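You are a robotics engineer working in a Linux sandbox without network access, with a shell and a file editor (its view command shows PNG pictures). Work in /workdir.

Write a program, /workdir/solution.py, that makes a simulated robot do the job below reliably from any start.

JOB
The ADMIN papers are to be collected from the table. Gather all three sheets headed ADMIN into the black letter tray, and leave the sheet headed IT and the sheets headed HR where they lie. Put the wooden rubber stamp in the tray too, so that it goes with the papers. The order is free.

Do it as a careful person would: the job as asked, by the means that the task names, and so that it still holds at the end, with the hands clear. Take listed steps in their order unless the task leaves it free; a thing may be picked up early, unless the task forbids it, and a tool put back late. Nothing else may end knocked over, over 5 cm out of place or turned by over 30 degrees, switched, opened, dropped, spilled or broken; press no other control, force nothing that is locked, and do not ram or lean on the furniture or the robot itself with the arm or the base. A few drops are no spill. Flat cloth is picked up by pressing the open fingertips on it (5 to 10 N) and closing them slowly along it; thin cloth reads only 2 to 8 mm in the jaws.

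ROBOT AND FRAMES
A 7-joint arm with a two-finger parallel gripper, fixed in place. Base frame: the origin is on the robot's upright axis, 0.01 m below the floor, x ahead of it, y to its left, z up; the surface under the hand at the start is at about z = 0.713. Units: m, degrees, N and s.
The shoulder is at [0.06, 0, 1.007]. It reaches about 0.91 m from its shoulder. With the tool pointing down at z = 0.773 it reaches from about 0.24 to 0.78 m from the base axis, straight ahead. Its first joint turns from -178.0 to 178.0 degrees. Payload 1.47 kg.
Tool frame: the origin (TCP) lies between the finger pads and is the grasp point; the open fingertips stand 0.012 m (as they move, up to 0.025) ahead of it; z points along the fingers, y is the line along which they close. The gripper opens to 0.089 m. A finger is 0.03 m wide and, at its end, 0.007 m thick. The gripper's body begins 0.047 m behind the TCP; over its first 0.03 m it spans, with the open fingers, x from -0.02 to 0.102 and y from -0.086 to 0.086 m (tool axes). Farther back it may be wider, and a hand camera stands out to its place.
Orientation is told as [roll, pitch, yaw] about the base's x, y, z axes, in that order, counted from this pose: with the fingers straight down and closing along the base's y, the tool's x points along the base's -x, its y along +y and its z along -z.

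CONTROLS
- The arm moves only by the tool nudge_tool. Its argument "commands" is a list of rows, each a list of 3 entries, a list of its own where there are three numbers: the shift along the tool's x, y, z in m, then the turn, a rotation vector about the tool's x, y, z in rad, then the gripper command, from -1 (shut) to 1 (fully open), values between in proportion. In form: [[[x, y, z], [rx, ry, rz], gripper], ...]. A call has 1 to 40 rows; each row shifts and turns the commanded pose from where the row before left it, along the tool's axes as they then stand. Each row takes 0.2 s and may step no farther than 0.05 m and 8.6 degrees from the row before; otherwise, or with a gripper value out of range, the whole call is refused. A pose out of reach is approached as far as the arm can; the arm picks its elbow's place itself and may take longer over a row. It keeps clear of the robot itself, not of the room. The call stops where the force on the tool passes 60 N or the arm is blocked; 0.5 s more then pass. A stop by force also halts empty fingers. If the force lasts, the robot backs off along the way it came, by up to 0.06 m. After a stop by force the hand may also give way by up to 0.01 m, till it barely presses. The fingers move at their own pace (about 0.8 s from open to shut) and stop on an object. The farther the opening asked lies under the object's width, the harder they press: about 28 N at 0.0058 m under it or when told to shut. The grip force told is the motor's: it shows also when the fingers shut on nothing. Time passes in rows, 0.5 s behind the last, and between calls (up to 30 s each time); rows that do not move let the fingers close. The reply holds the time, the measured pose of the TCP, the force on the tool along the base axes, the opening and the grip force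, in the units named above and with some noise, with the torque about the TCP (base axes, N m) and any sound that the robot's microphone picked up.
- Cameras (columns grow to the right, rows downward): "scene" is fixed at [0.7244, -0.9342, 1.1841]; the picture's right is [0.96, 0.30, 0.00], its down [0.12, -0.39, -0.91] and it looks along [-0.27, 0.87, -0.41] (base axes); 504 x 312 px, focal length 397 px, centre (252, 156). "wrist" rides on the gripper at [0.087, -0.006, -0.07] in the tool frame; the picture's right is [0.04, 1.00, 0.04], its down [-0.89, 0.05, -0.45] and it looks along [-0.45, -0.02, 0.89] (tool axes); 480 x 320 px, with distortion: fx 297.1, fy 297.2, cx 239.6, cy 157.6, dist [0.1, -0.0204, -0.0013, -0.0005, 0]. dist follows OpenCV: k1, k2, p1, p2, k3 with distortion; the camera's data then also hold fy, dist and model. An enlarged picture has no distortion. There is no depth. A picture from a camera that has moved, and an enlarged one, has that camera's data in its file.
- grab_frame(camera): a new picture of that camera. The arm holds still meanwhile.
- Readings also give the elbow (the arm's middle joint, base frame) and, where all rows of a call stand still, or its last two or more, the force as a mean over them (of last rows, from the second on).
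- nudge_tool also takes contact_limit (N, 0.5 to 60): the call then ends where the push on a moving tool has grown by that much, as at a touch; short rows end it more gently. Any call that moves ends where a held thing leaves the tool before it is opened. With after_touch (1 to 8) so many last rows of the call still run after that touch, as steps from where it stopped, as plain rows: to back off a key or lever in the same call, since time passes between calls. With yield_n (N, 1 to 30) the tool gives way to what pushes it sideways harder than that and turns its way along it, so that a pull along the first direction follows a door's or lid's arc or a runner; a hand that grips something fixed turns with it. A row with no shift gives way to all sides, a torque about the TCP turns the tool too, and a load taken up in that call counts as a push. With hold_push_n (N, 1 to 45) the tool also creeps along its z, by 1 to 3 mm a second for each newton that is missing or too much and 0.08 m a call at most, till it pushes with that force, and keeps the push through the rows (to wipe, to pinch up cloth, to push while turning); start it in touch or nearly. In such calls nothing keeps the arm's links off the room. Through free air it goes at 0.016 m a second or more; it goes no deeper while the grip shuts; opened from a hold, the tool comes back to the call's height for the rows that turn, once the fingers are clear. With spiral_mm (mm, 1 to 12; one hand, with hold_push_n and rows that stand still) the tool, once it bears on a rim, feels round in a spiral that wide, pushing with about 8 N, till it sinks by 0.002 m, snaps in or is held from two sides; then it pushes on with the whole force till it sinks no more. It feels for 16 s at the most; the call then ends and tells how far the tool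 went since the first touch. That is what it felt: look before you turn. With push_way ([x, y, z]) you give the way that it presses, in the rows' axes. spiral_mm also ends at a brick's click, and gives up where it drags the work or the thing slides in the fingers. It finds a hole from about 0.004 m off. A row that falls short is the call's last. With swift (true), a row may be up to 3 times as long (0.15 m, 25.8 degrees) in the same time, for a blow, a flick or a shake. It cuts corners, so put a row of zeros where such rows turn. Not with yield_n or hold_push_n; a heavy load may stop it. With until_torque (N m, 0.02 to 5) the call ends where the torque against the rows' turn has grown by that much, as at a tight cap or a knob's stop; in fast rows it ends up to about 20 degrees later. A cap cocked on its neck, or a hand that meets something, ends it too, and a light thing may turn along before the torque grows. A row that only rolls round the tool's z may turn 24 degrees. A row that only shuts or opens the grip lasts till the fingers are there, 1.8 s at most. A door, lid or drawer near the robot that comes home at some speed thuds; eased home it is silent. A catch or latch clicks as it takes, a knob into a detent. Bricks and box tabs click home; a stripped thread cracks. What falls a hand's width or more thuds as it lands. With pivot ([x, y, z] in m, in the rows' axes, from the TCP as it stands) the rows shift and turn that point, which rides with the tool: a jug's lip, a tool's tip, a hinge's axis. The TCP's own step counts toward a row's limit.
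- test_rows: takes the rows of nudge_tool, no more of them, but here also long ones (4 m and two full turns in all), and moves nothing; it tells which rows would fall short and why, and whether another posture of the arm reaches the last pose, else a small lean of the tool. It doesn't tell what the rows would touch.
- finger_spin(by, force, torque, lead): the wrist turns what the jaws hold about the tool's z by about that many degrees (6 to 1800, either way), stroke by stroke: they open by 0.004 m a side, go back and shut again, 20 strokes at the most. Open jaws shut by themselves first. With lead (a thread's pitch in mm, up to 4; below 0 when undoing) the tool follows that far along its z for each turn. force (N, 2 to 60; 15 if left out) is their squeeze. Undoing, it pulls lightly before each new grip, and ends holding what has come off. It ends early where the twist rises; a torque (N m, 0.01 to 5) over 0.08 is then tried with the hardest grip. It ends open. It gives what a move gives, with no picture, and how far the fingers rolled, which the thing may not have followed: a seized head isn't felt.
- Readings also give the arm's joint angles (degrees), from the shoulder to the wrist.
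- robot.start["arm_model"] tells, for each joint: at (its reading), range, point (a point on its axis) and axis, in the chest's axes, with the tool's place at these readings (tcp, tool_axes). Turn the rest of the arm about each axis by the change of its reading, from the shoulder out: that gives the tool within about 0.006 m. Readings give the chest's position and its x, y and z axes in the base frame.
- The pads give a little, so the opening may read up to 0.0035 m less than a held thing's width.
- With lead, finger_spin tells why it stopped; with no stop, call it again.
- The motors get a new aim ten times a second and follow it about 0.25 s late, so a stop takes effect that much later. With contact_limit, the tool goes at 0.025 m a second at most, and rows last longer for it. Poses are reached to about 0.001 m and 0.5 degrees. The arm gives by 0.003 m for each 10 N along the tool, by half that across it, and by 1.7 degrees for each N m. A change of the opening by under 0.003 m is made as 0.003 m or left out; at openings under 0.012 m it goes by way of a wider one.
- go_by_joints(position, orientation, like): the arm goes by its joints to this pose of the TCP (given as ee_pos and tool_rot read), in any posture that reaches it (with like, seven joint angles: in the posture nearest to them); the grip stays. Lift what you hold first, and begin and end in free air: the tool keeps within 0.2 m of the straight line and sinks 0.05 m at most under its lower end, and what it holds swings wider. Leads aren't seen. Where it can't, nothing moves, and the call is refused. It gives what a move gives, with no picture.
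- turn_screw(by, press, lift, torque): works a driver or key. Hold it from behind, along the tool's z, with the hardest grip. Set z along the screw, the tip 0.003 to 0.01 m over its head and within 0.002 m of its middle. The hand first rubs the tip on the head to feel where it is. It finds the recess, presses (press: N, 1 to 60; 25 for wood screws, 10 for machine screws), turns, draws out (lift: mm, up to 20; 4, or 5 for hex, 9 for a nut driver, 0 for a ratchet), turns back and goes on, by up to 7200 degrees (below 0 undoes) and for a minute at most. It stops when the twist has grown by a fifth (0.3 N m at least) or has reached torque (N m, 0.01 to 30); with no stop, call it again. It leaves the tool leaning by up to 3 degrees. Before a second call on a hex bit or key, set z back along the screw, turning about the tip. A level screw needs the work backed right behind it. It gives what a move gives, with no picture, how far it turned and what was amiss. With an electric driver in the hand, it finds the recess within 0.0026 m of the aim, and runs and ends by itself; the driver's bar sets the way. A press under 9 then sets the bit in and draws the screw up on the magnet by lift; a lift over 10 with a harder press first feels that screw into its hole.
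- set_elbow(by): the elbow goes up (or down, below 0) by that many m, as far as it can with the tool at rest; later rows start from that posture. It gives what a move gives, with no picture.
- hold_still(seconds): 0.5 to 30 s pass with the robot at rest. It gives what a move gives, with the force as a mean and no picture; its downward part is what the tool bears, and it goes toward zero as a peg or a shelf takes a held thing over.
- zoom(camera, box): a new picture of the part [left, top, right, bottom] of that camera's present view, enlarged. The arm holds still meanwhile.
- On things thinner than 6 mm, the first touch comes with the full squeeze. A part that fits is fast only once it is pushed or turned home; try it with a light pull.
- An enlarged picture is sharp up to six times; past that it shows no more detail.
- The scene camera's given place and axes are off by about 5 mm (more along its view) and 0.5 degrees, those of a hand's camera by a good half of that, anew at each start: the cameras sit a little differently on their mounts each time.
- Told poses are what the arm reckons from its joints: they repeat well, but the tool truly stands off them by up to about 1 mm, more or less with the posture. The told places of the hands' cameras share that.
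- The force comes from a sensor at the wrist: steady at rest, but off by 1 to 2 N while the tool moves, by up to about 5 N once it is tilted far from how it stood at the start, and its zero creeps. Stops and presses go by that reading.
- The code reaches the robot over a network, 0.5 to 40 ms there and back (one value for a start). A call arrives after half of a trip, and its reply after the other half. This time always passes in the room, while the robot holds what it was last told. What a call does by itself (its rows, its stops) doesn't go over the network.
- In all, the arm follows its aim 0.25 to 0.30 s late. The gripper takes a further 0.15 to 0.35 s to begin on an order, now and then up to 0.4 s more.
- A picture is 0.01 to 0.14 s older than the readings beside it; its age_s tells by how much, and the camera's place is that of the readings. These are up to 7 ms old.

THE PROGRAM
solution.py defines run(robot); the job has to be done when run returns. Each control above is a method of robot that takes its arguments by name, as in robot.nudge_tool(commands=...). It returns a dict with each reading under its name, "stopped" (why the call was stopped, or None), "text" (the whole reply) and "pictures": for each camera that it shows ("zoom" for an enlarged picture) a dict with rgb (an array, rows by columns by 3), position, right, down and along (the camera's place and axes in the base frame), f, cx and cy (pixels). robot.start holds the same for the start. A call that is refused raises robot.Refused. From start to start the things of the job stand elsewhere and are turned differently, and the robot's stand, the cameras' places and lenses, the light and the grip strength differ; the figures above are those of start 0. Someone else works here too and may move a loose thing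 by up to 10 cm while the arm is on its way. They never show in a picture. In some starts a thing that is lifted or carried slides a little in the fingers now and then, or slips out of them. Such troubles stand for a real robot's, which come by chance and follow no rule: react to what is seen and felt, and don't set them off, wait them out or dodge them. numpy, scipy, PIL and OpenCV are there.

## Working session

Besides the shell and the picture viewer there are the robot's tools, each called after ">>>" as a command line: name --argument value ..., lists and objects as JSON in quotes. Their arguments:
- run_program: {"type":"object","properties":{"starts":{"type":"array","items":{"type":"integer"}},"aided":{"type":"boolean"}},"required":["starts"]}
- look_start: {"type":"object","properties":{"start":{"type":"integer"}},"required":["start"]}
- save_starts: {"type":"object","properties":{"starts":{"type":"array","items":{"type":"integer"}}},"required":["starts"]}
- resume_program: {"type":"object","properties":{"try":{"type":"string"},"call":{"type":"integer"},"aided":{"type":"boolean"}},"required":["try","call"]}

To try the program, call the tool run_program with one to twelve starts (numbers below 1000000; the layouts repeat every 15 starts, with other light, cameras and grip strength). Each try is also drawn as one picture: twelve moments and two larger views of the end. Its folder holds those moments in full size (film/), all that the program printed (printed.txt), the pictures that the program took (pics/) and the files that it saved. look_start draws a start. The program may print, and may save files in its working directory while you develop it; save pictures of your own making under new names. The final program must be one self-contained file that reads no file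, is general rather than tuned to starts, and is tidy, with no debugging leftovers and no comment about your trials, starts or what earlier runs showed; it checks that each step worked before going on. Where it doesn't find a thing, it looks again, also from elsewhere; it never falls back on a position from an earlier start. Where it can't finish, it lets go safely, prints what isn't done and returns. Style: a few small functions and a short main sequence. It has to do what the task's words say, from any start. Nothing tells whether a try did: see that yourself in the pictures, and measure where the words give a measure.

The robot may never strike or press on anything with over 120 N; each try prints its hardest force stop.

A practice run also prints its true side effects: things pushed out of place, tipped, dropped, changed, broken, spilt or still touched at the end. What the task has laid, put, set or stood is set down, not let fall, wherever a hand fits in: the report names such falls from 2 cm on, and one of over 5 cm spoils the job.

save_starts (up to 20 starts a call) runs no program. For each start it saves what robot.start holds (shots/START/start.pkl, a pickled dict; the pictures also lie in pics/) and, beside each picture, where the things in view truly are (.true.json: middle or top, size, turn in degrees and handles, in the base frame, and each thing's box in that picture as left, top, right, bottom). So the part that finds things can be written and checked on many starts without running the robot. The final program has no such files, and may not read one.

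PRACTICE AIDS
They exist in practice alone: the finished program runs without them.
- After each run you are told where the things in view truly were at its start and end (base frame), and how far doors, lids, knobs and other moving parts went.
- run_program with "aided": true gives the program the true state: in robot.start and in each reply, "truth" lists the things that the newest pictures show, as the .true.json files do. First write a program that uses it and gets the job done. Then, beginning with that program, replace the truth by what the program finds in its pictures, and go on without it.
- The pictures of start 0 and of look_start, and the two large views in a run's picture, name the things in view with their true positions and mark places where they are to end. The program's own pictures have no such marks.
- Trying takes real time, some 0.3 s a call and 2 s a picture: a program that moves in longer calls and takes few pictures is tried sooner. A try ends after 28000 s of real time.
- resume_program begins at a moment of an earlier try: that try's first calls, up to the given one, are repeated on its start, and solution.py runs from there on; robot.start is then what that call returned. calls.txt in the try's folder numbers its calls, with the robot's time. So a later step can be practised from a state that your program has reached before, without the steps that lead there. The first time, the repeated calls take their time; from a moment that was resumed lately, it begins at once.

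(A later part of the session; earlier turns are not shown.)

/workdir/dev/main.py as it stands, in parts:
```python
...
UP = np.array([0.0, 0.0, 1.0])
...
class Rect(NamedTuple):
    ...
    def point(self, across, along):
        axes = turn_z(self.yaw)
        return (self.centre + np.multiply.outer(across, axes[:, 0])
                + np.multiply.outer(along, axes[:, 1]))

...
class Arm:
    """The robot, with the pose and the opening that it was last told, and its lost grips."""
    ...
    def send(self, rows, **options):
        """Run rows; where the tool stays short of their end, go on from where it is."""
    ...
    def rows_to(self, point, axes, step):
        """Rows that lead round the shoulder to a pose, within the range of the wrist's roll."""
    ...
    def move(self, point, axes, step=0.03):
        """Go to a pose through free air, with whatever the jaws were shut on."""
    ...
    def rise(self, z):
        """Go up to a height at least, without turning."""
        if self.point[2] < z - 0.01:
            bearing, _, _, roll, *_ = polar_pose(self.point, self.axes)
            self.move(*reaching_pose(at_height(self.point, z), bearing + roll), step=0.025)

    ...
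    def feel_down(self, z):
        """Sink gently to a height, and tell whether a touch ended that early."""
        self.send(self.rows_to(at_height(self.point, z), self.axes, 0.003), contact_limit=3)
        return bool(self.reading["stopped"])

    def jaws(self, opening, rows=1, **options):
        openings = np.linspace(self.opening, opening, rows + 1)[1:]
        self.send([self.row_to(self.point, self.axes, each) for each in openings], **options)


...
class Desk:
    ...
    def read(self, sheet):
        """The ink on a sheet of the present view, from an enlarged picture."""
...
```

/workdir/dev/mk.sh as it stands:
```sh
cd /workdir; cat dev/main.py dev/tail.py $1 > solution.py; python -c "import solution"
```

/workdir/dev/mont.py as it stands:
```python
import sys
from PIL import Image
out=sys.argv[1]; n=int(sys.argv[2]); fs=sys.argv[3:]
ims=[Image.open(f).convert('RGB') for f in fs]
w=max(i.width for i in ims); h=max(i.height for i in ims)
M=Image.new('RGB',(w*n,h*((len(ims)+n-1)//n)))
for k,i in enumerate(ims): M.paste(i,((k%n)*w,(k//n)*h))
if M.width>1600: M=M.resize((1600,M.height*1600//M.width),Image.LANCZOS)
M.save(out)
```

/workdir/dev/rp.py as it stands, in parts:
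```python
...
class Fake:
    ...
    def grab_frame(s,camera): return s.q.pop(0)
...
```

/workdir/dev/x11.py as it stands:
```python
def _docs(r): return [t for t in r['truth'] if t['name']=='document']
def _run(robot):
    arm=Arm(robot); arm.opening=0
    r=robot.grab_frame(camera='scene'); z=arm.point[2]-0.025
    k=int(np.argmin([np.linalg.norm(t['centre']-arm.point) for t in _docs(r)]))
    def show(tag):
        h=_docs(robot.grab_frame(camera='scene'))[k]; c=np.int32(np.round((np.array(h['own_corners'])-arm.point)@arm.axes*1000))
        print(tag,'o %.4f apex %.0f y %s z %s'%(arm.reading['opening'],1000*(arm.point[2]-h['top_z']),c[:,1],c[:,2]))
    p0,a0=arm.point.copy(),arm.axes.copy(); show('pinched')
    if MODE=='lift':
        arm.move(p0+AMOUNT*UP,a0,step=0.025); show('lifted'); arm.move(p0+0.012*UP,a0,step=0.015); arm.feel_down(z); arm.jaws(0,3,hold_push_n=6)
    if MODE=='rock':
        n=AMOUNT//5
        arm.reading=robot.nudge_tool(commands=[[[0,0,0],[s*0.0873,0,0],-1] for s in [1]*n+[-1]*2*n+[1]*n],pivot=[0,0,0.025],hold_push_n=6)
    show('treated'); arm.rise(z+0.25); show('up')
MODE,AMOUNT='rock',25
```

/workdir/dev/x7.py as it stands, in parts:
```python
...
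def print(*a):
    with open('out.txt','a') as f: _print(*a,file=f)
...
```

```bash
cd /workdir && sed -i "s/^MODE,AMOUNT=.*/MODE,AMOUNT='lift',0.075/" dev/x11.py && sh dev/mk.sh dev/x11.py && tail -3 solution.py; cat runs/031_start9001/calls.txt | head -12; cat runs/031_start90*/out.txt
```

```text
        arm.reading=robot.nudge_tool(commands=[[[0,0,0],[s*0.0873,0,0],-1] for s in [1]*n+[-1]*2*n+[1]*n],pivot=[0,0,0.025],hold_push_n=6)
    show('treated'); arm.rise(z+0.25); show('up')
MODE,AMOUNT='lift',0.075
1 0.0 s grab_frame
2 3.8 s go_by_joints
3 6.2 s nudge_tool
4 8.4 s nudge_tool
5 10.3 s nudge_tool
6 15.3 s nudge_tool
7 15.3 s grab_frame
8 18.1 s nudge_tool
9 18.1 s grab_frame
10 22.6 s nudge_tool
11 22.7 s grab_frame
12 22.7 s grab_frame
0.195 1 L278 in 17 17 legs  76  92 zmin  92 o 1.7 ( +2  +5  -2° top21 100%)
0.195 0 L278 in 18 18 legs  93 100 zmin -80 o 1.7 ( +1  +4  -3° top34  98%)
0.195 2 L278 in 16 18 legs  38 118 zmin  16 o 1.7 ( +4  +4  -4° top43  97%)
0.195 END ( +5 +29  -0° top19 100%) ( +4 +27  -1° top33  98%) ( +4  +4  -4° top43  97%)
0.215 1 L305 in 17 21 legs  18  58 zmin 142 o 1.4 ( +7 +21 -10° top62  76%)
0.215 0 L305 in 43 21 legs 128 112 zmin -18 o 1.4 ( +7 +35  -1° top85  95%)
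0.195 1 L313 in 19 19 legs 122 122 zmin  53 o 1.6 ( -0  +5  -2° top23 100%)
0.195 0 L314 in 20 20 legs 125 124 zmin -75 o 1.6 ( -4  +6  -1° top31  99%)
0.195 2 L313 in 19 21 legs 119 126 zmin  46 o 1.6 ( -1  +7  -1° top38 100%)
0.195 END ( -1  +5  -3° top23 100%) ( -3  +6  -1° top31  99%) ( -1  +7  -1° top38 100%)
0.215 1 L275 in 16 18 legs  54  60 zmin 126 o 1.7 ( -1  +5  -2° top23 100%)
0.215 0 L276 in 17 17 legs  84  83 zmin 104 o 1.7 ( -0  +5  -2° top23 100%)
0.215 2 L276 in 17 17 legs  50  55 zmin 126 o 1.7 ( -2  +6  +0° top29 100%)
0.215 END ( -1  +6  -2° top19 100%) ( +0  +6  -2° top21 100%) ( -2  +6  +0° top29 100%)
0.195 1 L312 in 19 20 legs 120 116 zmin  59 o 1.6 ( +0  +6  -2° top27 100%)
0.195 0 L311 in 19 20 legs  83  86 zmin 112 o 1.6 (+12  +7  -1° top65  94%)
0.215 1 L279 in 17 18 legs 108 114 zmin  45 o 1.6 ( +1  +5  -1° top24  99%)
0.215 0 L279 in 18 18 legs 115 122 zmin -19 o 1.6 ( +1  +5  +0° top30  99%)
0.215 2 L278 in 18 17 legs 120 104 zmin   9 o 1.6 ( -0  +6  +0° top37  97%)
0.215 END ( -0  +8  -1° top19 100%) ( +2  +6  +0° top28 100%) ( -0  +6  +0° top37  97%)
0.195 1 L307 in 18 20 legs  47  50 zmin 147 o 1.6 ( +8  -5  -2° top58  95%)
0.195 0 L307 in 19 18 legs  86  76 zmin 123 o 1.6 ( +5  +2  -1° top54  97%)
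0.195 2 L307 in 18 20 legs  19  69 zmin 133 o 1.6 ( +4  +7  +0° top47  98%)
0.195 END ( +3  +8  +3° top38  99%) ( +6  +7  +1° top41 100%) ( +4  +7  +0° top47  98%)
0.215 1 L305 in 19 18 legs 126 130 zmin  10 o 1.5 ( -1  +3  +1° top23 100%)
0.215 0 L306 in 38 19 legs 122 106 zmin -66 o 1.5 ( +2  +5  -1° top47  98%)
0.215 2 L305 in 19 19 legs 119 120 zmin  57 o 1.5 ( -2  +3  -1° top45  97%)
0.215 END ( +4 -10  -2° top23 100%) ( +3  +6  -0° top41  98%) ( -2  +3  -1° top45  97%)
0.195 1 L288 in 17 20 legs  60  66 zmin 130 o 1.4 ( -1  +4  -2° top21  98%)
0.195 0 L287 in 17 19 legs  38  57 zmin 137 o 1.4 ( +1  +6  -3° top24  98%)
0.195 2 L287 in 17 18 legs  36  48 zmin 141 o 1.4 ( +1  +6  -2° top29  96%)
0.195 END ( -3 +12  +3° top16 100%) ( +1  +9  -2° top24  97%) ( +1  +6  -2° top29  96%)
0.215 1 L305 in 18 20 legs  90 111 zmin  79 o 1.7 ( +2  +6  -2° top20 100%)
0.215 0 L304 in 24 19 legs  99 110 zmin  25 o 1.7 ( -5  +9  -1° top30 100%)
0.215 2 L305 in 17 21 legs  57  67 zmin 136 o 1.7 ( +2  +9  -1° top44  98%)
0.215 END ( +1  +0  -1° top15 100%) ( -6  +4  +1° top26 100%) ( +2  +9  -1° top44  98%)
0.195 1 L320 in 19 21 legs  78  86 zmin 126 o 1.6 ( -1  +4  +1° top25 100%)
0.195 0 L319 in 19 20 legs 112 123 zmin  62 o 1.6 ( -1  +5  +0° top29 100%)
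0.195 2 L319 in 19 21 legs  18  68 zmin 142 o 1.6 ( -3  +7  -1° top42  99%)
0.195 END ( -6 +15  +2° top21 100%) ( -3 +16  +2° top24 100%) ( -3  +7  -1° top42  99%)
0.215 1 L275 in 17 18 legs  97 100 zmin  79 o 1.6 ( -0  +4  -1° top19 100%)
0.215 0 L275 in 18 16 legs 110 115 zmin  40 o 1.6 ( +0  +5  -1° top24  99%)
0.215 2 L275 in 18 17 legs 102  85 zmin  74 o 1.6 ( -0  +4  -1° top32  99%)
0.215 END ( +2  +0  -2° top17 100%) ( +2  +1  -1° top23 100%) ( -0  +4  -1° top32  99%)
```

>>> resume_program --try "022_start9010" --call 94 --aided true

```text
start 9010: the program ran to its end; ended at 181 s after 10 calls; force stops 0; side effects: admin is still touched; picture: runs/034_start9010/film.png
truly, at the start (base frame, m): document middle [0.367, -0.297, 0.813], its own corners [[0.208, -0.411, 0.813], [0.422, -0.485, 0.813], [0.526, -0.183, 0.815], [0.312, -0.109, 0.813]], 100% lying open; tray top [0.205, -0.737, 0.817], turned 131.0 degrees; document middle [0.456, -0.344, 0.814], its own corners [[0.297, -0.459, 0.814], [0.511, -0.531, 0.813], [0.614, -0.229, 0.813], [0.4, -0.156, 0.813]], 100% lying open; document middle [0.542, -0.389, 0.813], its own corners [[0.377, -0.493, 0.813], [0.585, -0.58, 0.819], [0.708, -0.286, 0.816], [0.5, -0.198, 0.813]], 100% lying open; rubber stamp middle [0.08, -0.508, 0.854], turned 69.0 degrees
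truly, at the end (base frame, m): document middle [0.198, -0.739, 0.827], its own corners [[0.009, -0.753, 0.817], [0.158, -0.924, 0.82], [0.387, -0.721, 0.828], [0.235, -0.555, 0.819]], 99% lying open; tray top [0.205, -0.737, 0.817], turned 131.0 degrees; document middle [0.208, -0.727, 0.819], its own corners [[0.016, -0.738, 0.817], [0.16, -0.913, 0.817], [0.399, -0.715, 0.817], [0.254, -0.543, 0.817]], 100% lying open; document middle [0.542, -0.388, 0.971], its own corners [[0.422, -0.379, 0.899], [0.625, -0.475, 0.899], [0.662, -0.391, 0.899], [0.454, -0.306, 0.899]], 27% lying open; rubber stamp middle [0.08, -0.508, 0.854], turned 69.0 degrees; document middle [0.844, -0.548, 0.813], its own corners [[0.649, -0.542, 0.814], [0.773, -0.731, 0.815], [1.04, -0.554, 0.813], [0.915, -0.366, 0.819]], 100% lying open
pinched o 0.0020 apex 5 y [ 140  139 -140 -139] z [25 20 21 25]
lifted o 0.0020 apex 5 y [ 102  111  -99 -119] z [94 93 94 93]
treated o 0.0016 apex 5 y [ 140  140 -139 -141] z [25 21 24 25]
up o 0.0020 apex 5 y [ 37  48 -44 -43] z [159 159 159 159]
```

>>> resume_program --try "022_start9008" --call 64 --aided true

```text
start 9008: the program ran to its end; ended at 117 s after 10 calls; force stops 0; side effects: admin is still touched; picture: runs/035_start9008/film.png
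truly, at the start (base frame, m): document middle [0.463, 0.016, 0.73], its own corners [[0.433, -0.158, 0.73], [0.617, -0.07, 0.731], [0.492, 0.19, 0.732], [0.308, 0.102, 0.731]], 100% lying open; tray top [0.692, -0.299, 0.734], turned -173.0 degrees; document middle [0.549, 0.042, 0.731], its own corners [[0.52, -0.133, 0.732], [0.703, -0.044, 0.731], [0.578, 0.216, 0.731], [0.395, 0.127, 0.731]], 100% lying open; document middle [0.634, 0.067, 0.73], its own corners [[0.593, -0.104, 0.73], [0.782, -0.028, 0.736], [0.674, 0.239, 0.733], [0.485, 0.163, 0.73]], 100% lying open; rubber stamp middle [0.408, -0.289, 0.768], turned -131.0 degrees
truly, at the end (base frame, m): document middle [0.461, 0.019, 0.896], its own corners [[0.377, -0.04, 0.827], [0.567, 0.028, 0.83], [0.537, 0.095, 0.833], [0.355, 0.006, 0.832]], 21% lying open; tray top [0.692, -0.299, 0.734], turned -173.0 degrees; document middle [0.692, -0.304, 0.737], its own corners [[0.601, -0.449, 0.736], [0.804, -0.432, 0.734], [0.783, -0.159, 0.734], [0.58, -0.176, 0.734]], 98% lying open; document middle [0.634, 0.066, 0.731], its own corners [[0.592, -0.105, 0.73], [0.781, -0.03, 0.736], [0.677, 0.237, 0.733], [0.487, 0.163, 0.73]], 100% lying open; rubber stamp middle [0.408, -0.289, 0.768], turned -131.0 degrees
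pinched o 0.0014 apex 6 y [ 126  126 -125 -126] z [26 20 18 24]
lifted o 0.0014 apex 9 y [  87  102  -82 -106] z [101 100  95  98]
treated o 0.0014 apex 6 y [ 126  126 -125 -127] z [26 20 18 24]
up o 0.0014 apex 10 y [ 14  33 -40 -37] z [153 150 147 148]
```

```bash
cd /workdir && cat > dev/x12.py <<'EOF'
def _docs(r): return [t for t in r['truth'] if t['name']=='document']
def _run(robot):
    arm=Arm(robot); arm.opening=0
    r=robot.grab_frame(camera='scene'); z=arm.point[2]-0.025
    k=int(np.argmin([np.linalg.norm(t['centre']-arm.point) for t in _docs(r)]))
    def show(tag):
        h=_docs(robot.grab_frame(camera='scene'))[k]; c=np.int32(np.round((np.array(h['own_corners'])-arm.point)@arm.axes*1000))
        print(tag,'o %.4f apex %.0f y %s z %s'%(arm.reading['opening'],1000*(arm.point[2]-h['top_z']),c[:,1],c[:,2]))
    p0,a0=arm.point.copy(),arm.axes.copy()
    def lift(h,step=0.025): arm.move(p0+h*UP,a0,step=step)
    def press(n,rows=5): lift(0.012,0.015); arm.feel_down(z); arm.jaws(0,rows,hold_push_n=n)
    def up(): arm.rise(z+0.25); show('up')
    exec(CODE,globals(),locals())
EOF
cat > dev/tr.sh <<'EOF'
cd /workdir; (cat dev/x12.py; echo "CODE='''$1'''") > /tmp/x.py; sh dev/mk.sh /tmp/x.py
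EOF
sh dev/tr.sh "lift(0.04); press(20); up()"
```

```text
(no output)
```

>>> resume_program --try "022_start9008" --call 64 --aided true

```text
start 9008: the program ran to its end; ended at 117 s after 7 calls; force stops 0; side effects: admin is still touched; picture: runs/036_start9008/film.png
truly, at the start (base frame, m): document middle [0.463, 0.016, 0.73], its own corners [[0.433, -0.158, 0.73], [0.617, -0.07, 0.731], [0.492, 0.19, 0.732], [0.308, 0.102, 0.731]], 100% lying open; tray top [0.692, -0.299, 0.734], turned -173.0 degrees; document middle [0.549, 0.042, 0.731], its own corners [[0.52, -0.133, 0.732], [0.703, -0.044, 0.731], [0.578, 0.216, 0.731], [0.395, 0.127, 0.731]], 100% lying open; document middle [0.634, 0.067, 0.73], its own corners [[0.593, -0.104, 0.73], [0.782, -0.028, 0.736], [0.674, 0.239, 0.733], [0.485, 0.163, 0.73]], 100% lying open; rubber stamp middle [0.408, -0.289, 0.768], turned -131.0 degrees
truly, at the end (base frame, m): document middle [0.462, 0.018, 0.89], its own corners [[0.379, -0.045, 0.822], [0.567, 0.028, 0.824], [0.537, 0.094, 0.826], [0.357, 0.002, 0.825]], 21% lying open; tray top [0.692, -0.299, 0.734], turned -173.0 degrees; document middle [0.692, -0.304, 0.737], its own corners [[0.601, -0.449, 0.736], [0.804, -0.432, 0.734], [0.783, -0.159, 0.734], [0.58, -0.176, 0.734]], 98% lying open; document middle [0.636, 0.066, 0.731], its own corners [[0.594, -0.105, 0.73], [0.783, -0.03, 0.736], [0.678, 0.238, 0.733], [0.489, 0.163, 0.73]], 100% lying open; rubber stamp middle [0.408, -0.289, 0.768], turned -131.0 degrees
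up o 0.0014 apex 7 y [ 20  32 -39 -32] z [150 148 146 147]
```

```bash
cd /workdir && sh dev/tr.sh "up(); robot.grab_frame(camera=\"wrist\"); lift(0.15); press(6); show(\"down\"); up(); robot.grab_frame(camera=\"wrist\"); lift(0.15); press(6); up()"
```

```text
(no output)
```

>>> resume_program --try "022_start9008" --call 64 --aided true

```text
start 9008: the program ran to its end; ended at 129 s after 18 calls; force stops 0; side effects: admin is still touched; picture: runs/037_start9008/film.png
truly, at the start (base frame, m): document middle [0.463, 0.016, 0.73], its own corners [[0.433, -0.158, 0.73], [0.617, -0.07, 0.731], [0.492, 0.19, 0.732], [0.308, 0.102, 0.731]], 100% lying open; tray top [0.692, -0.299, 0.734], turned -173.0 degrees; document middle [0.549, 0.042, 0.731], its own corners [[0.52, -0.133, 0.732], [0.703, -0.044, 0.731], [0.578, 0.216, 0.731], [0.395, 0.127, 0.731]], 100% lying open; document middle [0.634, 0.067, 0.73], its own corners [[0.593, -0.104, 0.73], [0.782, -0.028, 0.736], [0.674, 0.239, 0.733], [0.485, 0.163, 0.73]], 100% lying open; rubber stamp middle [0.408, -0.289, 0.768], turned -131.0 degrees
truly, at the end (base frame, m): document middle [0.474, 0.016, 0.951], its own corners [[0.421, -0.136, 0.932], [0.601, -0.057, 0.967], [0.565, 0.123, 0.938], [0.372, 0.13, 0.982]], 83% lying open; tray top [0.692, -0.299, 0.734], turned -173.0 degrees; document middle [0.692, -0.304, 0.737], its own corners [[0.601, -0.449, 0.736], [0.804, -0.432, 0.734], [0.783, -0.159, 0.734], [0.58, -0.176, 0.734]], 98% lying open; document middle [0.635, 0.066, 0.731], its own corners [[0.594, -0.106, 0.73], [0.782, -0.03, 0.736], [0.676, 0.237, 0.733], [0.487, 0.162, 0.73]], 100% lying open; rubber stamp middle [0.408, -0.289, 0.768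], turned -131.0 degrees
up o 0.0014 apex 7 y [ 14  33 -40 -36] z [150 148 145 146]
down o 0.0014 apex -51 y [ 119  117  -53 -113] z [ 10  -1  -1 -52]
up o 0.0014 apex -1 y [ 116  126  -53 -143] z [61 29 40 -1]
up o 0.0014 apex -6 y [ 120  125  -54 -142] z [44  9 38 -6]
```

```bash
cd /workdir && ls runs/037_start9008/pics runs/037_start9008/film && python dev/mont.py v/a.png 3 runs/037_start9008/pics/*.png
```

```text
runs/037_start9008/film:
00_104s.png
01_109s.png
02_109s.png
03_111s.png
04_118s.png
05_118s.png
06_118s.png
07_120s.png
08_127s.png
09_129s.png
10_129s.png
11_129s.png

runs/037_start9008/pics:
084_scene.json
084_scene.png
086_scene.json
086_scene.png
087_wrist.json
087_wrist.png
093_scene.json
093_scene.png
095_scene.json
095_scene.png
096_wrist.json
096_wrist.png
103_scene.json
103_scene.png
```

View /workdir/v/a.png

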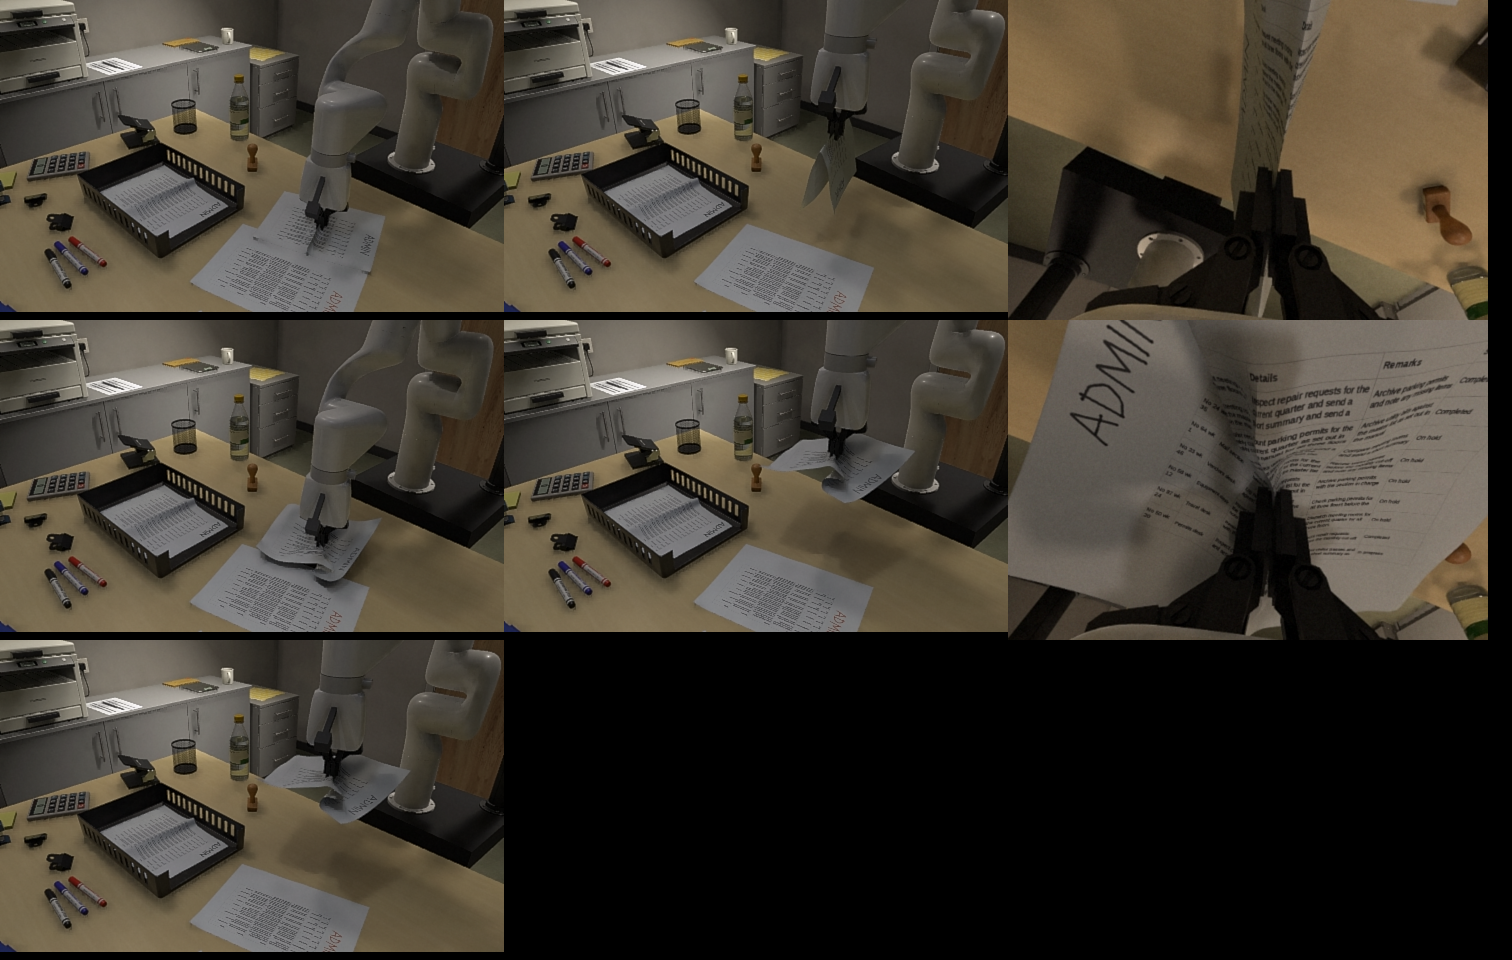

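View /workdir/runs/037_start9008/film.png

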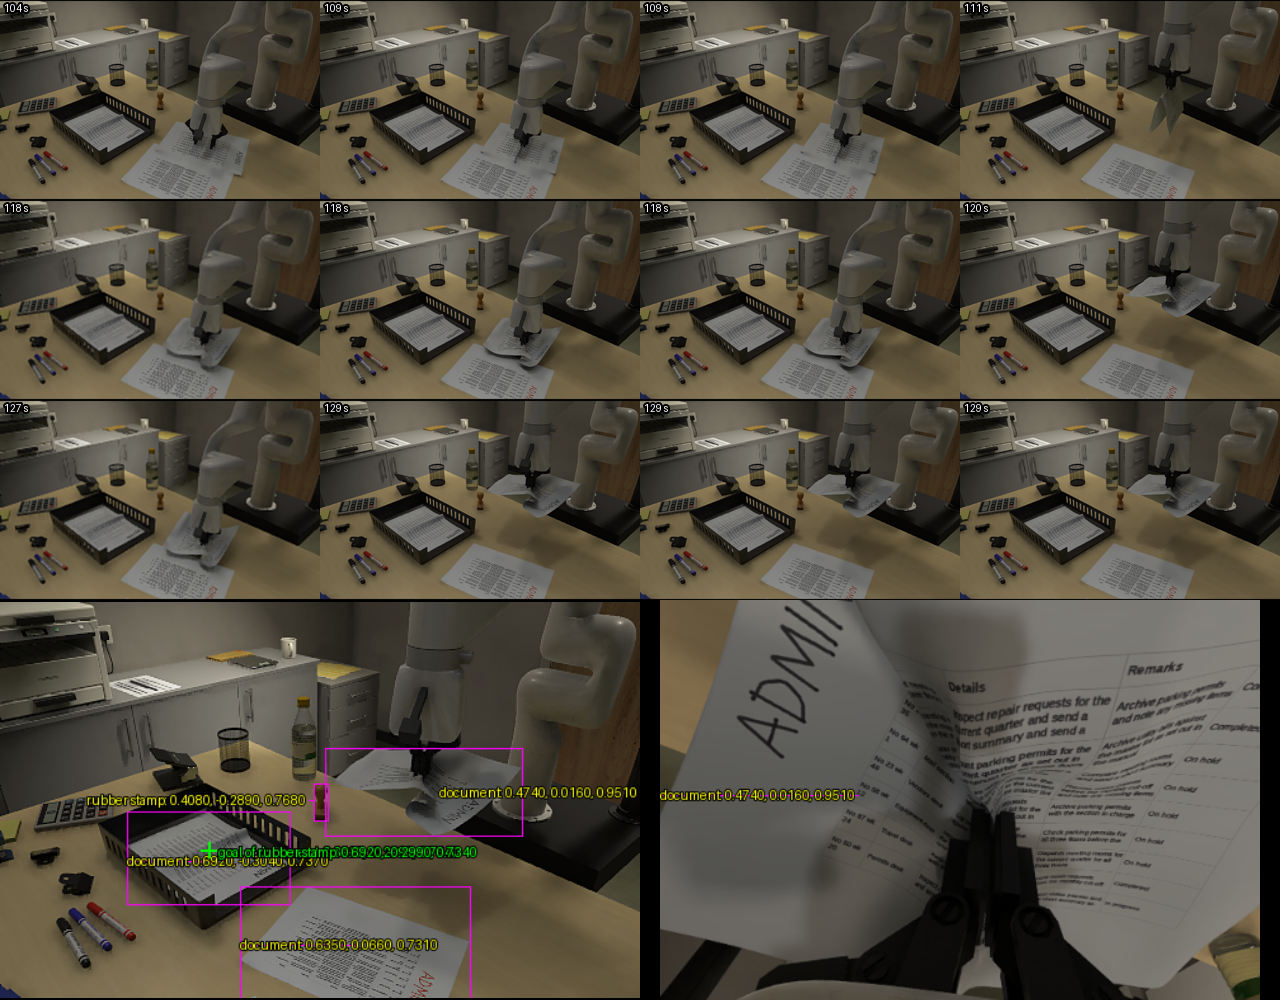

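```bash
cd /workdir && python - <<'EOF'
s=open('dev/x12.py').read()
s=s.replace("    exec(CODE","""    def sway(h0,h1,amp,n,step=0.015,axis=0):
        rows=[]
        for i,h in enumerate(np.linspace(h0,h1,n+1)[1:]):
            rows+=arm.rows_to(p0+h*UP+(amp*(-1)**i*a0[:,axis] if i<n-1 else 0),a0,step)
        arm.send(rows); show('sway %.3f'%h1)
    exec(CODE""")
open('dev/x12.py','w').write(s)
EOF
sh dev/tr.sh "up(); lift(0.135); sway(0.135,0.12,0.01,6); sway(0.12,0.105,0.01,6); sway(0.105,0.09,0.01,6); lift(0.012,0.015); show(\"down\")"
```

```text
(no output)
```

>>> resume_program --try "022_start9008" --call 64 --aided true

```text
start 9008: the program ran to its end; ended at 122 s after 12 calls; force stops 0; side effects: admin is still touched; picture: runs/038_start9008/film.png
truly, at the start (base frame, m): document middle [0.463, 0.016, 0.73], its own corners [[0.433, -0.158, 0.73], [0.617, -0.07, 0.731], [0.492, 0.19, 0.732], [0.308, 0.102, 0.731]], 100% lying open; tray top [0.692, -0.299, 0.734], turned -173.0 degrees; document middle [0.549, 0.042, 0.731], its own corners [[0.52, -0.133, 0.732], [0.703, -0.044, 0.731], [0.578, 0.216, 0.731], [0.395, 0.127, 0.731]], 100% lying open; document middle [0.634, 0.067, 0.73], its own corners [[0.593, -0.104, 0.73], [0.782, -0.028, 0.736], [0.674, 0.239, 0.733], [0.485, 0.163, 0.73]], 100% lying open; rubber stamp middle [0.408, -0.289, 0.768], turned -131.0 degrees
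truly, at the end (base frame, m): document middle [0.463, 0.017, 0.738], its own corners [[0.392, -0.119, 0.751], [0.59, -0.076, 0.738], [0.528, 0.159, 0.737], [0.333, 0.104, 0.737]], 86% lying open; tray top [0.692, -0.299, 0.734], turned -173.0 degrees; document middle [0.692, -0.304, 0.737], its own corners [[0.601, -0.449, 0.736], [0.804, -0.432, 0.734], [0.783, -0.159, 0.734], [0.58, -0.176, 0.734]], 98% lying open; document middle [0.635, 0.067, 0.731], its own corners [[0.592, -0.104, 0.73], [0.781, -0.031, 0.736], [0.679, 0.238, 0.733], [0.489, 0.165, 0.73]], 100% lying open; rubber stamp middle [0.408, -0.289, 0.768], turned -131.0 degrees; letter tray middle [0.692, -0.299, 0.762], turned -173.0 degrees
up o 0.0014 apex 7 y [ 13  32 -40 -37] z [150 148 145 146]
sway 0.120 o 0.0014 apex 6 y [ 25  49 -47 -47] z [146 143 142 142]
sway 0.105 o 0.0014 apex 7 y [ 43  72 -69 -72] z [131 130 125 129]
sway 0.090 o 0.0014 apex 7 y [ 54  88 -79 -92] z [116 115 109 114]
down o 0.0014 apex -2 y [  92  137 -102 -135] z [17 30 30 30]
```

```bash
cd /workdir && sh dev/tr.sh "up(); lift(0.135); sway(0.135,0.12,0.0,12); sway(0.12,0.105,0.0,12); sway(0.105,0.09,0.0,12); lift(0.012,0.015); show(\"down\")"
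```

```text
(no output)
```

>>> resume_program --try "022_start9008" --call 64 --aided true

```text
start 9008: the program ran to its end; ended at 123 s after 12 calls; force stops 0; side effects: admin is still touched; picture: runs/039_start9008/film.png
truly, at the start (base frame, m): document middle [0.463, 0.016, 0.73], its own corners [[0.433, -0.158, 0.73], [0.617, -0.07, 0.731], [0.492, 0.19, 0.732], [0.308, 0.102, 0.731]], 100% lying open; tray top [0.692, -0.299, 0.734], turned -173.0 degrees; document middle [0.549, 0.042, 0.731], its own corners [[0.52, -0.133, 0.732], [0.703, -0.044, 0.731], [0.578, 0.216, 0.731], [0.395, 0.127, 0.731]], 100% lying open; document middle [0.634, 0.067, 0.73], its own corners [[0.593, -0.104, 0.73], [0.782, -0.028, 0.736], [0.674, 0.239, 0.733], [0.485, 0.163, 0.73]], 100% lying open; rubber stamp middle [0.408, -0.289, 0.768], turned -131.0 degrees
truly, at the end (base frame, m): document middle [0.468, 0.014, 0.769], its own corners [[0.374, -0.094, 0.784], [0.57, -0.071, 0.798], [0.511, 0.17, 0.755], [0.421, 0.046, 0.885]], 61% lying open; tray top [0.692, -0.299, 0.734], turned -173.0 degrees; document middle [0.692, -0.304, 0.737], its own corners [[0.601, -0.449, 0.736], [0.804, -0.432, 0.734], [0.783, -0.159, 0.734], [0.58, -0.176, 0.734]], 98% lying open; document middle [0.634, 0.066, 0.731], its own corners [[0.592, -0.105, 0.73], [0.781, -0.03, 0.736], [0.677, 0.237, 0.733], [0.487, 0.163, 0.73]], 100% lying open; rubber stamp middle [0.408, -0.289, 0.768], turned -131.0 degrees; letter tray middle [0.692, -0.299, 0.762], turned -173.0 degrees
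up o 0.0014 apex 7 y [ 14  33 -40 -36] z [150 148 145 146]
sway 0.120 o 0.0014 apex 7 y [ 24  33 -48 -45] z [146 146 142 143]
sway 0.105 o 0.0014 apex 6 y [ 40  72 -68 -70] z [131 130 125 129]
sway 0.090 o 0.0014 apex 5 y [ 51  85 -80 -88] z [116 115 109 114]
down o 0.0014 apex -118 y [  62  124 -119  -44] z [ -16  -30   12 -118]
```

```bash
cd /workdir && ls runs/039_start9008/pics runs/039_start9008/film && python - <<'EOF'
from PIL import Image
import glob
fs=sorted(glob.glob('runs/039_start9008/pics/*scene.png'))+sorted(glob.glob('runs/038_start9008/pics/*scene.png'))
W=Image.new('RGB',(6*300,2*400))
for i,f in enumerate(fs):
    W.paste(Image.open(f).crop((245,100,395,300)).resize((300,400),Image.LANCZOS).point(lambda v:min(255,v*1.6)),((i%6)*300,(i//6)*400))
W.save('v/a.png')
EOF
```

```text
runs/039_start9008/film:
00_104s.png
01_109s.png
02_109s.png
03_111s.png
04_116s.png
05_116s.png
06_119s.png
07_119s.png
08_122s.png
09_123s.png
10_123s.png
11_123s.png

runs/039_start9008/pics:
084_scene.json
084_scene.png
086_scene.json
086_scene.png
089_scene.json
089_scene.png
091_scene.json
091_scene.png
093_scene.json
093_scene.png
095_scene.json
095_scene.png
```

View /workdir/v/a.png

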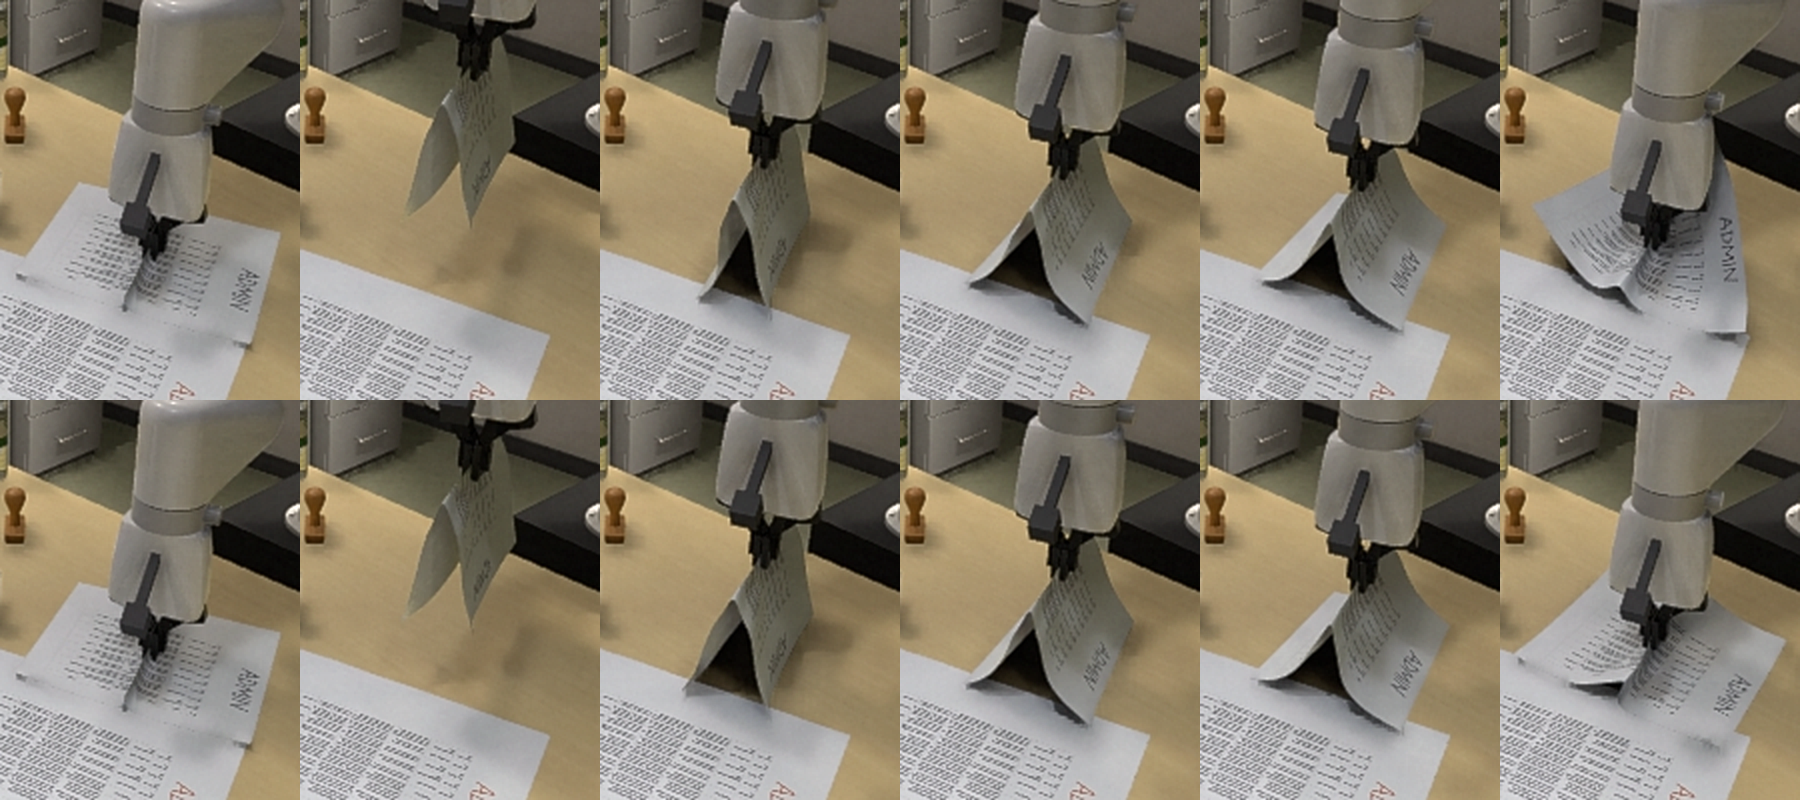

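```bash
cd /workdir && sh dev/tr.sh "up(); lift(0.135); sway(0.135,0.09,0.0,20); sway(0.09,0.06,0.0,12); sway(0.06,0.045,0.0,6); sway(0.045,0.03,0.0,6); sway(0.03,0.012,0.0,8); arm.jaws(0.07,6); up()"
```

```text
(no output)
```

>>> resume_program --try "022_start9008" --call 64 --aided true

```text
start 9008: the program ran to its end; ended at 132 s after 17 calls; force stops 0; side effects: none; picture: runs/040_start9008/film.png
truly, at the start (base frame, m): document middle [0.463, 0.016, 0.73], its own corners [[0.433, -0.158, 0.73], [0.617, -0.07, 0.731], [0.492, 0.19, 0.732], [0.308, 0.102, 0.731]], 100% lying open; tray top [0.692, -0.299, 0.734], turned -173.0 degrees; document middle [0.549, 0.042, 0.731], its own corners [[0.52, -0.133, 0.732], [0.703, -0.044, 0.731], [0.578, 0.216, 0.731], [0.395, 0.127, 0.731]], 100% lying open; document middle [0.634, 0.067, 0.73], its own corners [[0.593, -0.104, 0.73], [0.782, -0.028, 0.736], [0.674, 0.239, 0.733], [0.485, 0.163, 0.73]], 100% lying open; rubber stamp middle [0.408, -0.289, 0.768], turned -131.0 degrees
truly, at the end (base frame, m): document middle [0.452, 0.005, 0.741], its own corners [[0.376, -0.112, 0.733], [0.578, -0.084, 0.735], [0.466, 0.163, 0.737], [0.312, 0.031, 0.731]], 81% lying open; tray top [0.692, -0.299, 0.734], turned -173.0 degrees; document middle [0.692, -0.304, 0.737], its own corners [[0.601, -0.449, 0.736], [0.804, -0.432, 0.734], [0.783, -0.159, 0.734], [0.58, -0.176, 0.734]], 98% lying open; document middle [0.634, 0.066, 0.731], its own corners [[0.592, -0.105, 0.73], [0.781, -0.03, 0.736], [0.677, 0.237, 0.733], [0.487, 0.163, 0.73]], 100% lying open; rubber stamp middle [0.408, -0.289, 0.768], turned -131.0 degrees
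up o 0.0014 apex 7 y [ 14  33 -40 -36] z [150 148 145 146]
sway 0.090 o 0.0014 apex 6 y [ 51  87 -81 -88] z [116 115 109 114]
sway 0.060 o 0.0014 apex 5 y [  64  106  -93 -107] z [86 85 79 85]
sway 0.045 o 0.0014 apex 6 y [  62  130 -114 -116] z [70 68 63 69]
sway 0.030 o 0.0014 apex 6 y [  75  138 -120 -104] z [39 46 47 54]
sway 0.012 o 0.0014 apex -12 y [  66  139 -125  -86] z [ 20 -12  10  10]
up o 0.0695 apex 183 y [  79  139 -132  -77] z [247 245 243 249]
```

```bash
cd /workdir && cat > dev/strip.py <<'EOF'
from PIL import Image
import glob,sys
fs=[f for d in sys.argv[2:] for f in sorted(glob.glob('runs/%s/pics/*scene.png'%d))]
box=eval(sys.argv[1]); n=min(len(fs),5); w,h=2*(box[2]-box[0]),2*(box[3]-box[1])
W=Image.new('RGB',(n*w,-(-len(fs)//n)*h))
for i,f in enumerate(fs):
    W.paste(Image.open(f).crop(box).resize((w,h),Image.LANCZOS).point(lambda v:min(255,v*1.5)),((i%n)*w,(i//n)*h))
W.save('v/a.png')
EOF
python dev/strip.py 245,100,395,300 040_start9008
```

```text
(no output)
```

View /workdir/v/a.png

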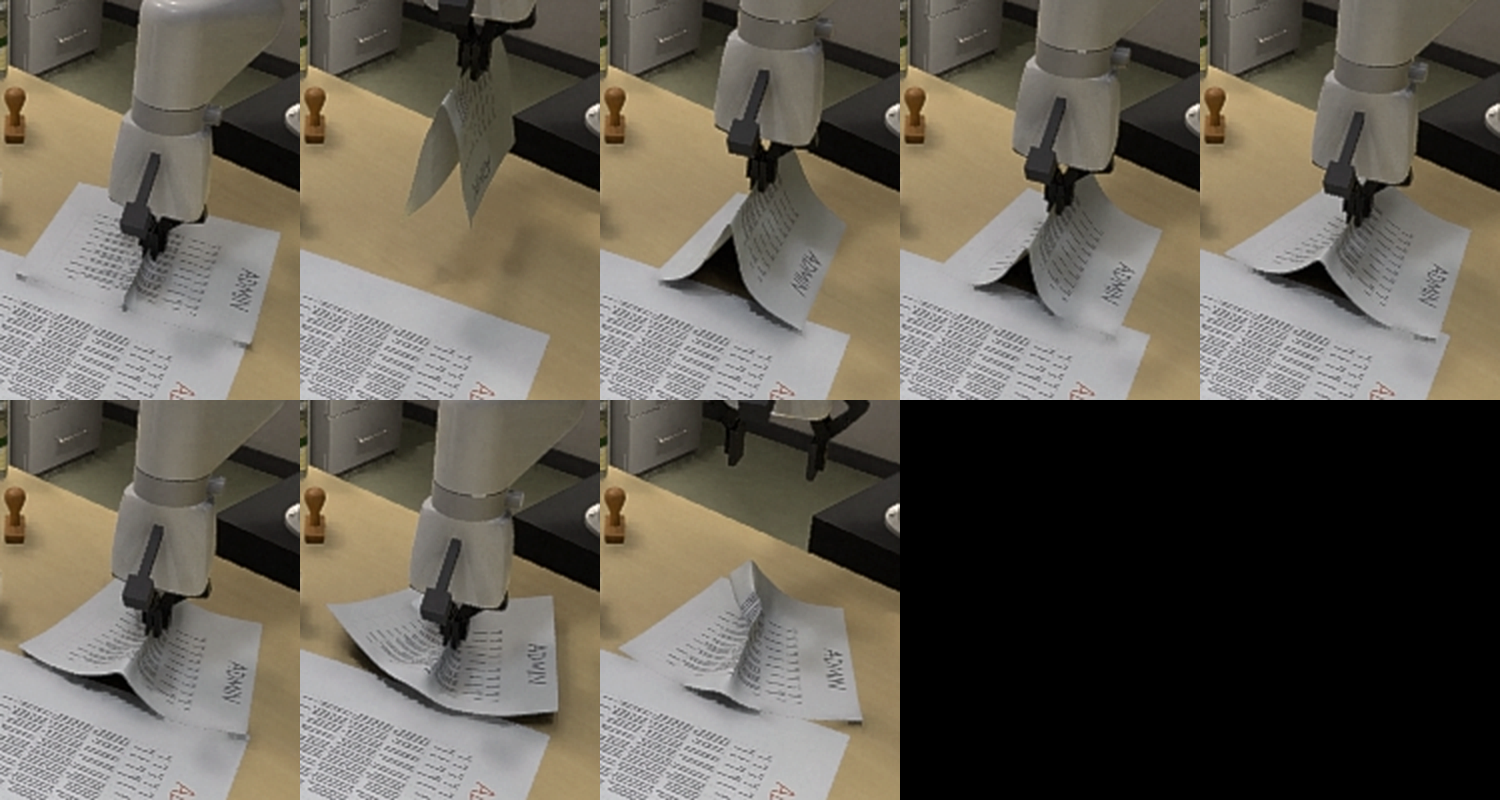

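```bash
cd /workdir && sh dev/tr.sh "lift(0.06,0.01); sway(0.06,0.11,0.0,12); sway(0.11,0.15,0.0,16); up(); lift(0.135); sway(0.135,0.09,0.0,12); lift(0.012,0.015); show(\"down\"); arm.jaws(0.07,6); up()"
```

```text
(no output)
```

>>> resume_program --try "022_start9008" --call 64 --aided true

```text
start 9008: the program ran to its end; ended at 131 s after 16 calls; force stops 0; side effects: none; picture: runs/041_start9008/film.png
truly, at the start (base frame, m): document middle [0.463, 0.016, 0.73], its own corners [[0.433, -0.158, 0.73], [0.617, -0.07, 0.731], [0.492, 0.19, 0.732], [0.308, 0.102, 0.731]], 100% lying open; tray top [0.692, -0.299, 0.734], turned -173.0 degrees; document middle [0.549, 0.042, 0.731], its own corners [[0.52, -0.133, 0.732], [0.703, -0.044, 0.731], [0.578, 0.216, 0.731], [0.395, 0.127, 0.731]], 100% lying open; document middle [0.634, 0.067, 0.73], its own corners [[0.593, -0.104, 0.73], [0.782, -0.028, 0.736], [0.674, 0.239, 0.733], [0.485, 0.163, 0.73]], 100% lying open; rubber stamp middle [0.408, -0.289, 0.768], turned -131.0 degrees
truly, at the end (base frame, m): document middle [0.454, 0.016, 0.741], its own corners [[0.369, -0.105, 0.74], [0.571, -0.094, 0.735], [0.506, 0.171, 0.737], [0.32, 0.092, 0.731]], 89% lying open; tray top [0.692, -0.299, 0.734], turned -173.0 degrees; document middle [0.692, -0.304, 0.737], its own corners [[0.601, -0.449, 0.736], [0.804, -0.432, 0.734], [0.783, -0.159, 0.734], [0.58, -0.176, 0.734]], 98% lying open; document middle [0.634, 0.066, 0.731], its own corners [[0.592, -0.105, 0.73], [0.781, -0.03, 0.736], [0.676, 0.237, 0.733], [0.487, 0.163, 0.73]], 100% lying open; rubber stamp middle [0.408, -0.289, 0.768], turned -131.0 degrees
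sway 0.110 o 0.0014 apex 9 y [ 47  76 -69 -73] z [136 132 130 133]
sway 0.150 o 0.0014 apex 7 y [ 17  37 -40 -36] z [151 147 145 146]
up o 0.0014 apex 6 y [ 17  35 -41 -37] z [149 146 144 145]
sway 0.090 o 0.0014 apex 6 y [ 50  88 -82 -90] z [116 115 109 114]
down o 0.0014 apex -16 y [  52  137 -125 -117] z [ -5 -15  20  18]
up o 0.0695 apex 197 y [  70  145 -122 -129] z [240 245 243 249]
```

>>> resume_program --try "031_start9001" --call 6 --aided true

```text
start 9001: the program ran to its end; ended at 37 s after 16 calls; force stops 0; side effects: none; picture: runs/042_start9001/film.png
truly, at the start (base frame, m): document middle [0.447, -0.022, 0.772], its own corners [[0.401, -0.203, 0.772], [0.602, -0.125, 0.772], [0.492, 0.159, 0.775], [0.291, 0.081, 0.773]], 100% lying open; tray top [0.56, -0.484, 0.776], turned -173.0 degrees; document middle [0.54, -0.002, 0.773], its own corners [[0.495, -0.183, 0.773], [0.696, -0.105, 0.772], [0.585, 0.179, 0.773], [0.384, 0.101, 0.773]], 100% lying open; document middle [0.631, 0.018, 0.772], its own corners [[0.574, -0.16, 0.772], [0.78, -0.094, 0.778], [0.688, 0.196, 0.775], [0.483, 0.131, 0.772]], 100% lying open; rubber stamp middle [0.352, -0.31, 0.812], turned 94.0 degrees
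truly, at the end (base frame, m): document middle [0.45, -0.08, 0.772], its own corners [[0.367, -0.248, 0.772], [0.58, -0.214, 0.777], [0.533, 0.087, 0.772], [0.32, 0.054, 0.773]], 100% lying open; tray top [0.56, -0.484, 0.776], turned -173.0 degrees; document middle [0.538, -0.001, 0.78], its own corners [[0.484, -0.168, 0.792], [0.688, -0.101, 0.779], [0.584, 0.173, 0.772], [0.384, 0.092, 0.772]], 99% lying open; document middle [0.64, -0.046, 0.772], its own corners [[0.592, -0.227, 0.772], [0.794, -0.151, 0.778], [0.688, 0.134, 0.775], [0.486, 0.059, 0.772]], 100% lying open; rubber stamp middle [0.352, -0.31, 0.812], turned 94.0 degrees
sway 0.110 o 0.0014 apex 6 y [ 59  78 -72 -80] z [135 135 136 134]
sway 0.150 o 0.0014 apex 7 y [ 29  31 -44 -42] z [156 156 152 152]
up o 0.0014 apex 6 y [ 26  29 -44 -42] z [156 156 152 152]
sway 0.090 o 0.0014 apex 6 y [ 31  90 -97 -94] z [115 116 116 115]
down o 0.0014 apex -55 y [ 115  125 -134 -132] z [ -5   0 -55  37]
up o 0.0695 apex 214 y [ 133  145 -148 -146] z [230 243 250 250]
```

>>> resume_program --try "022_start9010" --call 94 --aided true

```text
start 9010: the program ran to its end; ended at 194 s after 16 calls; force stops 0; side effects: none; picture: runs/043_start9010/film.png
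truly, at the start (base frame, m): document middle [0.367, -0.297, 0.813], its own corners [[0.208, -0.411, 0.813], [0.422, -0.485, 0.813], [0.526, -0.183, 0.815], [0.312, -0.109, 0.813]], 100% lying open; tray top [0.205, -0.737, 0.817], turned 131.0 degrees; document middle [0.456, -0.344, 0.814], its own corners [[0.297, -0.459, 0.814], [0.511, -0.531, 0.813], [0.614, -0.229, 0.813], [0.4, -0.156, 0.813]], 100% lying open; document middle [0.542, -0.389, 0.813], its own corners [[0.377, -0.493, 0.813], [0.585, -0.58, 0.819], [0.708, -0.286, 0.816], [0.5, -0.198, 0.813]], 100% lying open; rubber stamp middle [0.08, -0.508, 0.854], turned 69.0 degrees
truly, at the end (base frame, m): document middle [0.198, -0.739, 0.827], its own corners [[0.009, -0.753, 0.817], [0.158, -0.924, 0.82], [0.387, -0.721, 0.828], [0.235, -0.555, 0.819]], 99% lying open; tray top [0.205, -0.737, 0.817], turned 131.0 degrees; document middle [0.208, -0.727, 0.819], its own corners [[0.016, -0.738, 0.817], [0.16, -0.913, 0.817], [0.399, -0.715, 0.817], [0.254, -0.543, 0.817]], 100% lying open; document middle [0.538, -0.356, 0.823], its own corners [[0.379, -0.349, 0.815], [0.513, -0.53, 0.821], [0.707, -0.291, 0.829], [0.503, -0.196, 0.813]], 85% lying open; rubber stamp middle [0.08, -0.508, 0.854], turned 69.0 degrees; document middle [0.844, -0.548, 0.813], its own corners [[0.649, -0.542, 0.814], [0.773, -0.731, 0.815], [1.04, -0.554, 0.813], [0.915, -0.366, 0.819]], 100% lying open
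sway 0.110 o 0.0020 apex 5 y [ 75  89 -71 -92] z [135 133 136 133]
sway 0.150 o 0.0020 apex 6 y [ 18  42 -23 -31] z [164 161 165 162]
up o 0.0020 apex 5 y [ 17  43 -21 -32] z [163 161 165 161]
sway 0.090 o 0.0020 apex 4 y [  66  108  -70 -114] z [115 115 116 113]
down o 0.0020 apex 0 y [  49  161 -134 -139] z [22 11 28 11]
up o 0.0700 apex 204 y [  26  141 -154 -163] z [248 242 234 250]
```

```bash
cd /workdir && sh dev/tr.sh "up(); lift(0.135); sway(0.135,0.09,0.0,12); lift(0.05,0.01); show(\"mid\"); arm.jaws(0.03,3); show(\"opened\"); lift(0.012,0.008); show(\"down\"); arm.jaws(0.07,4); up()"
```

```text
(no output)
```

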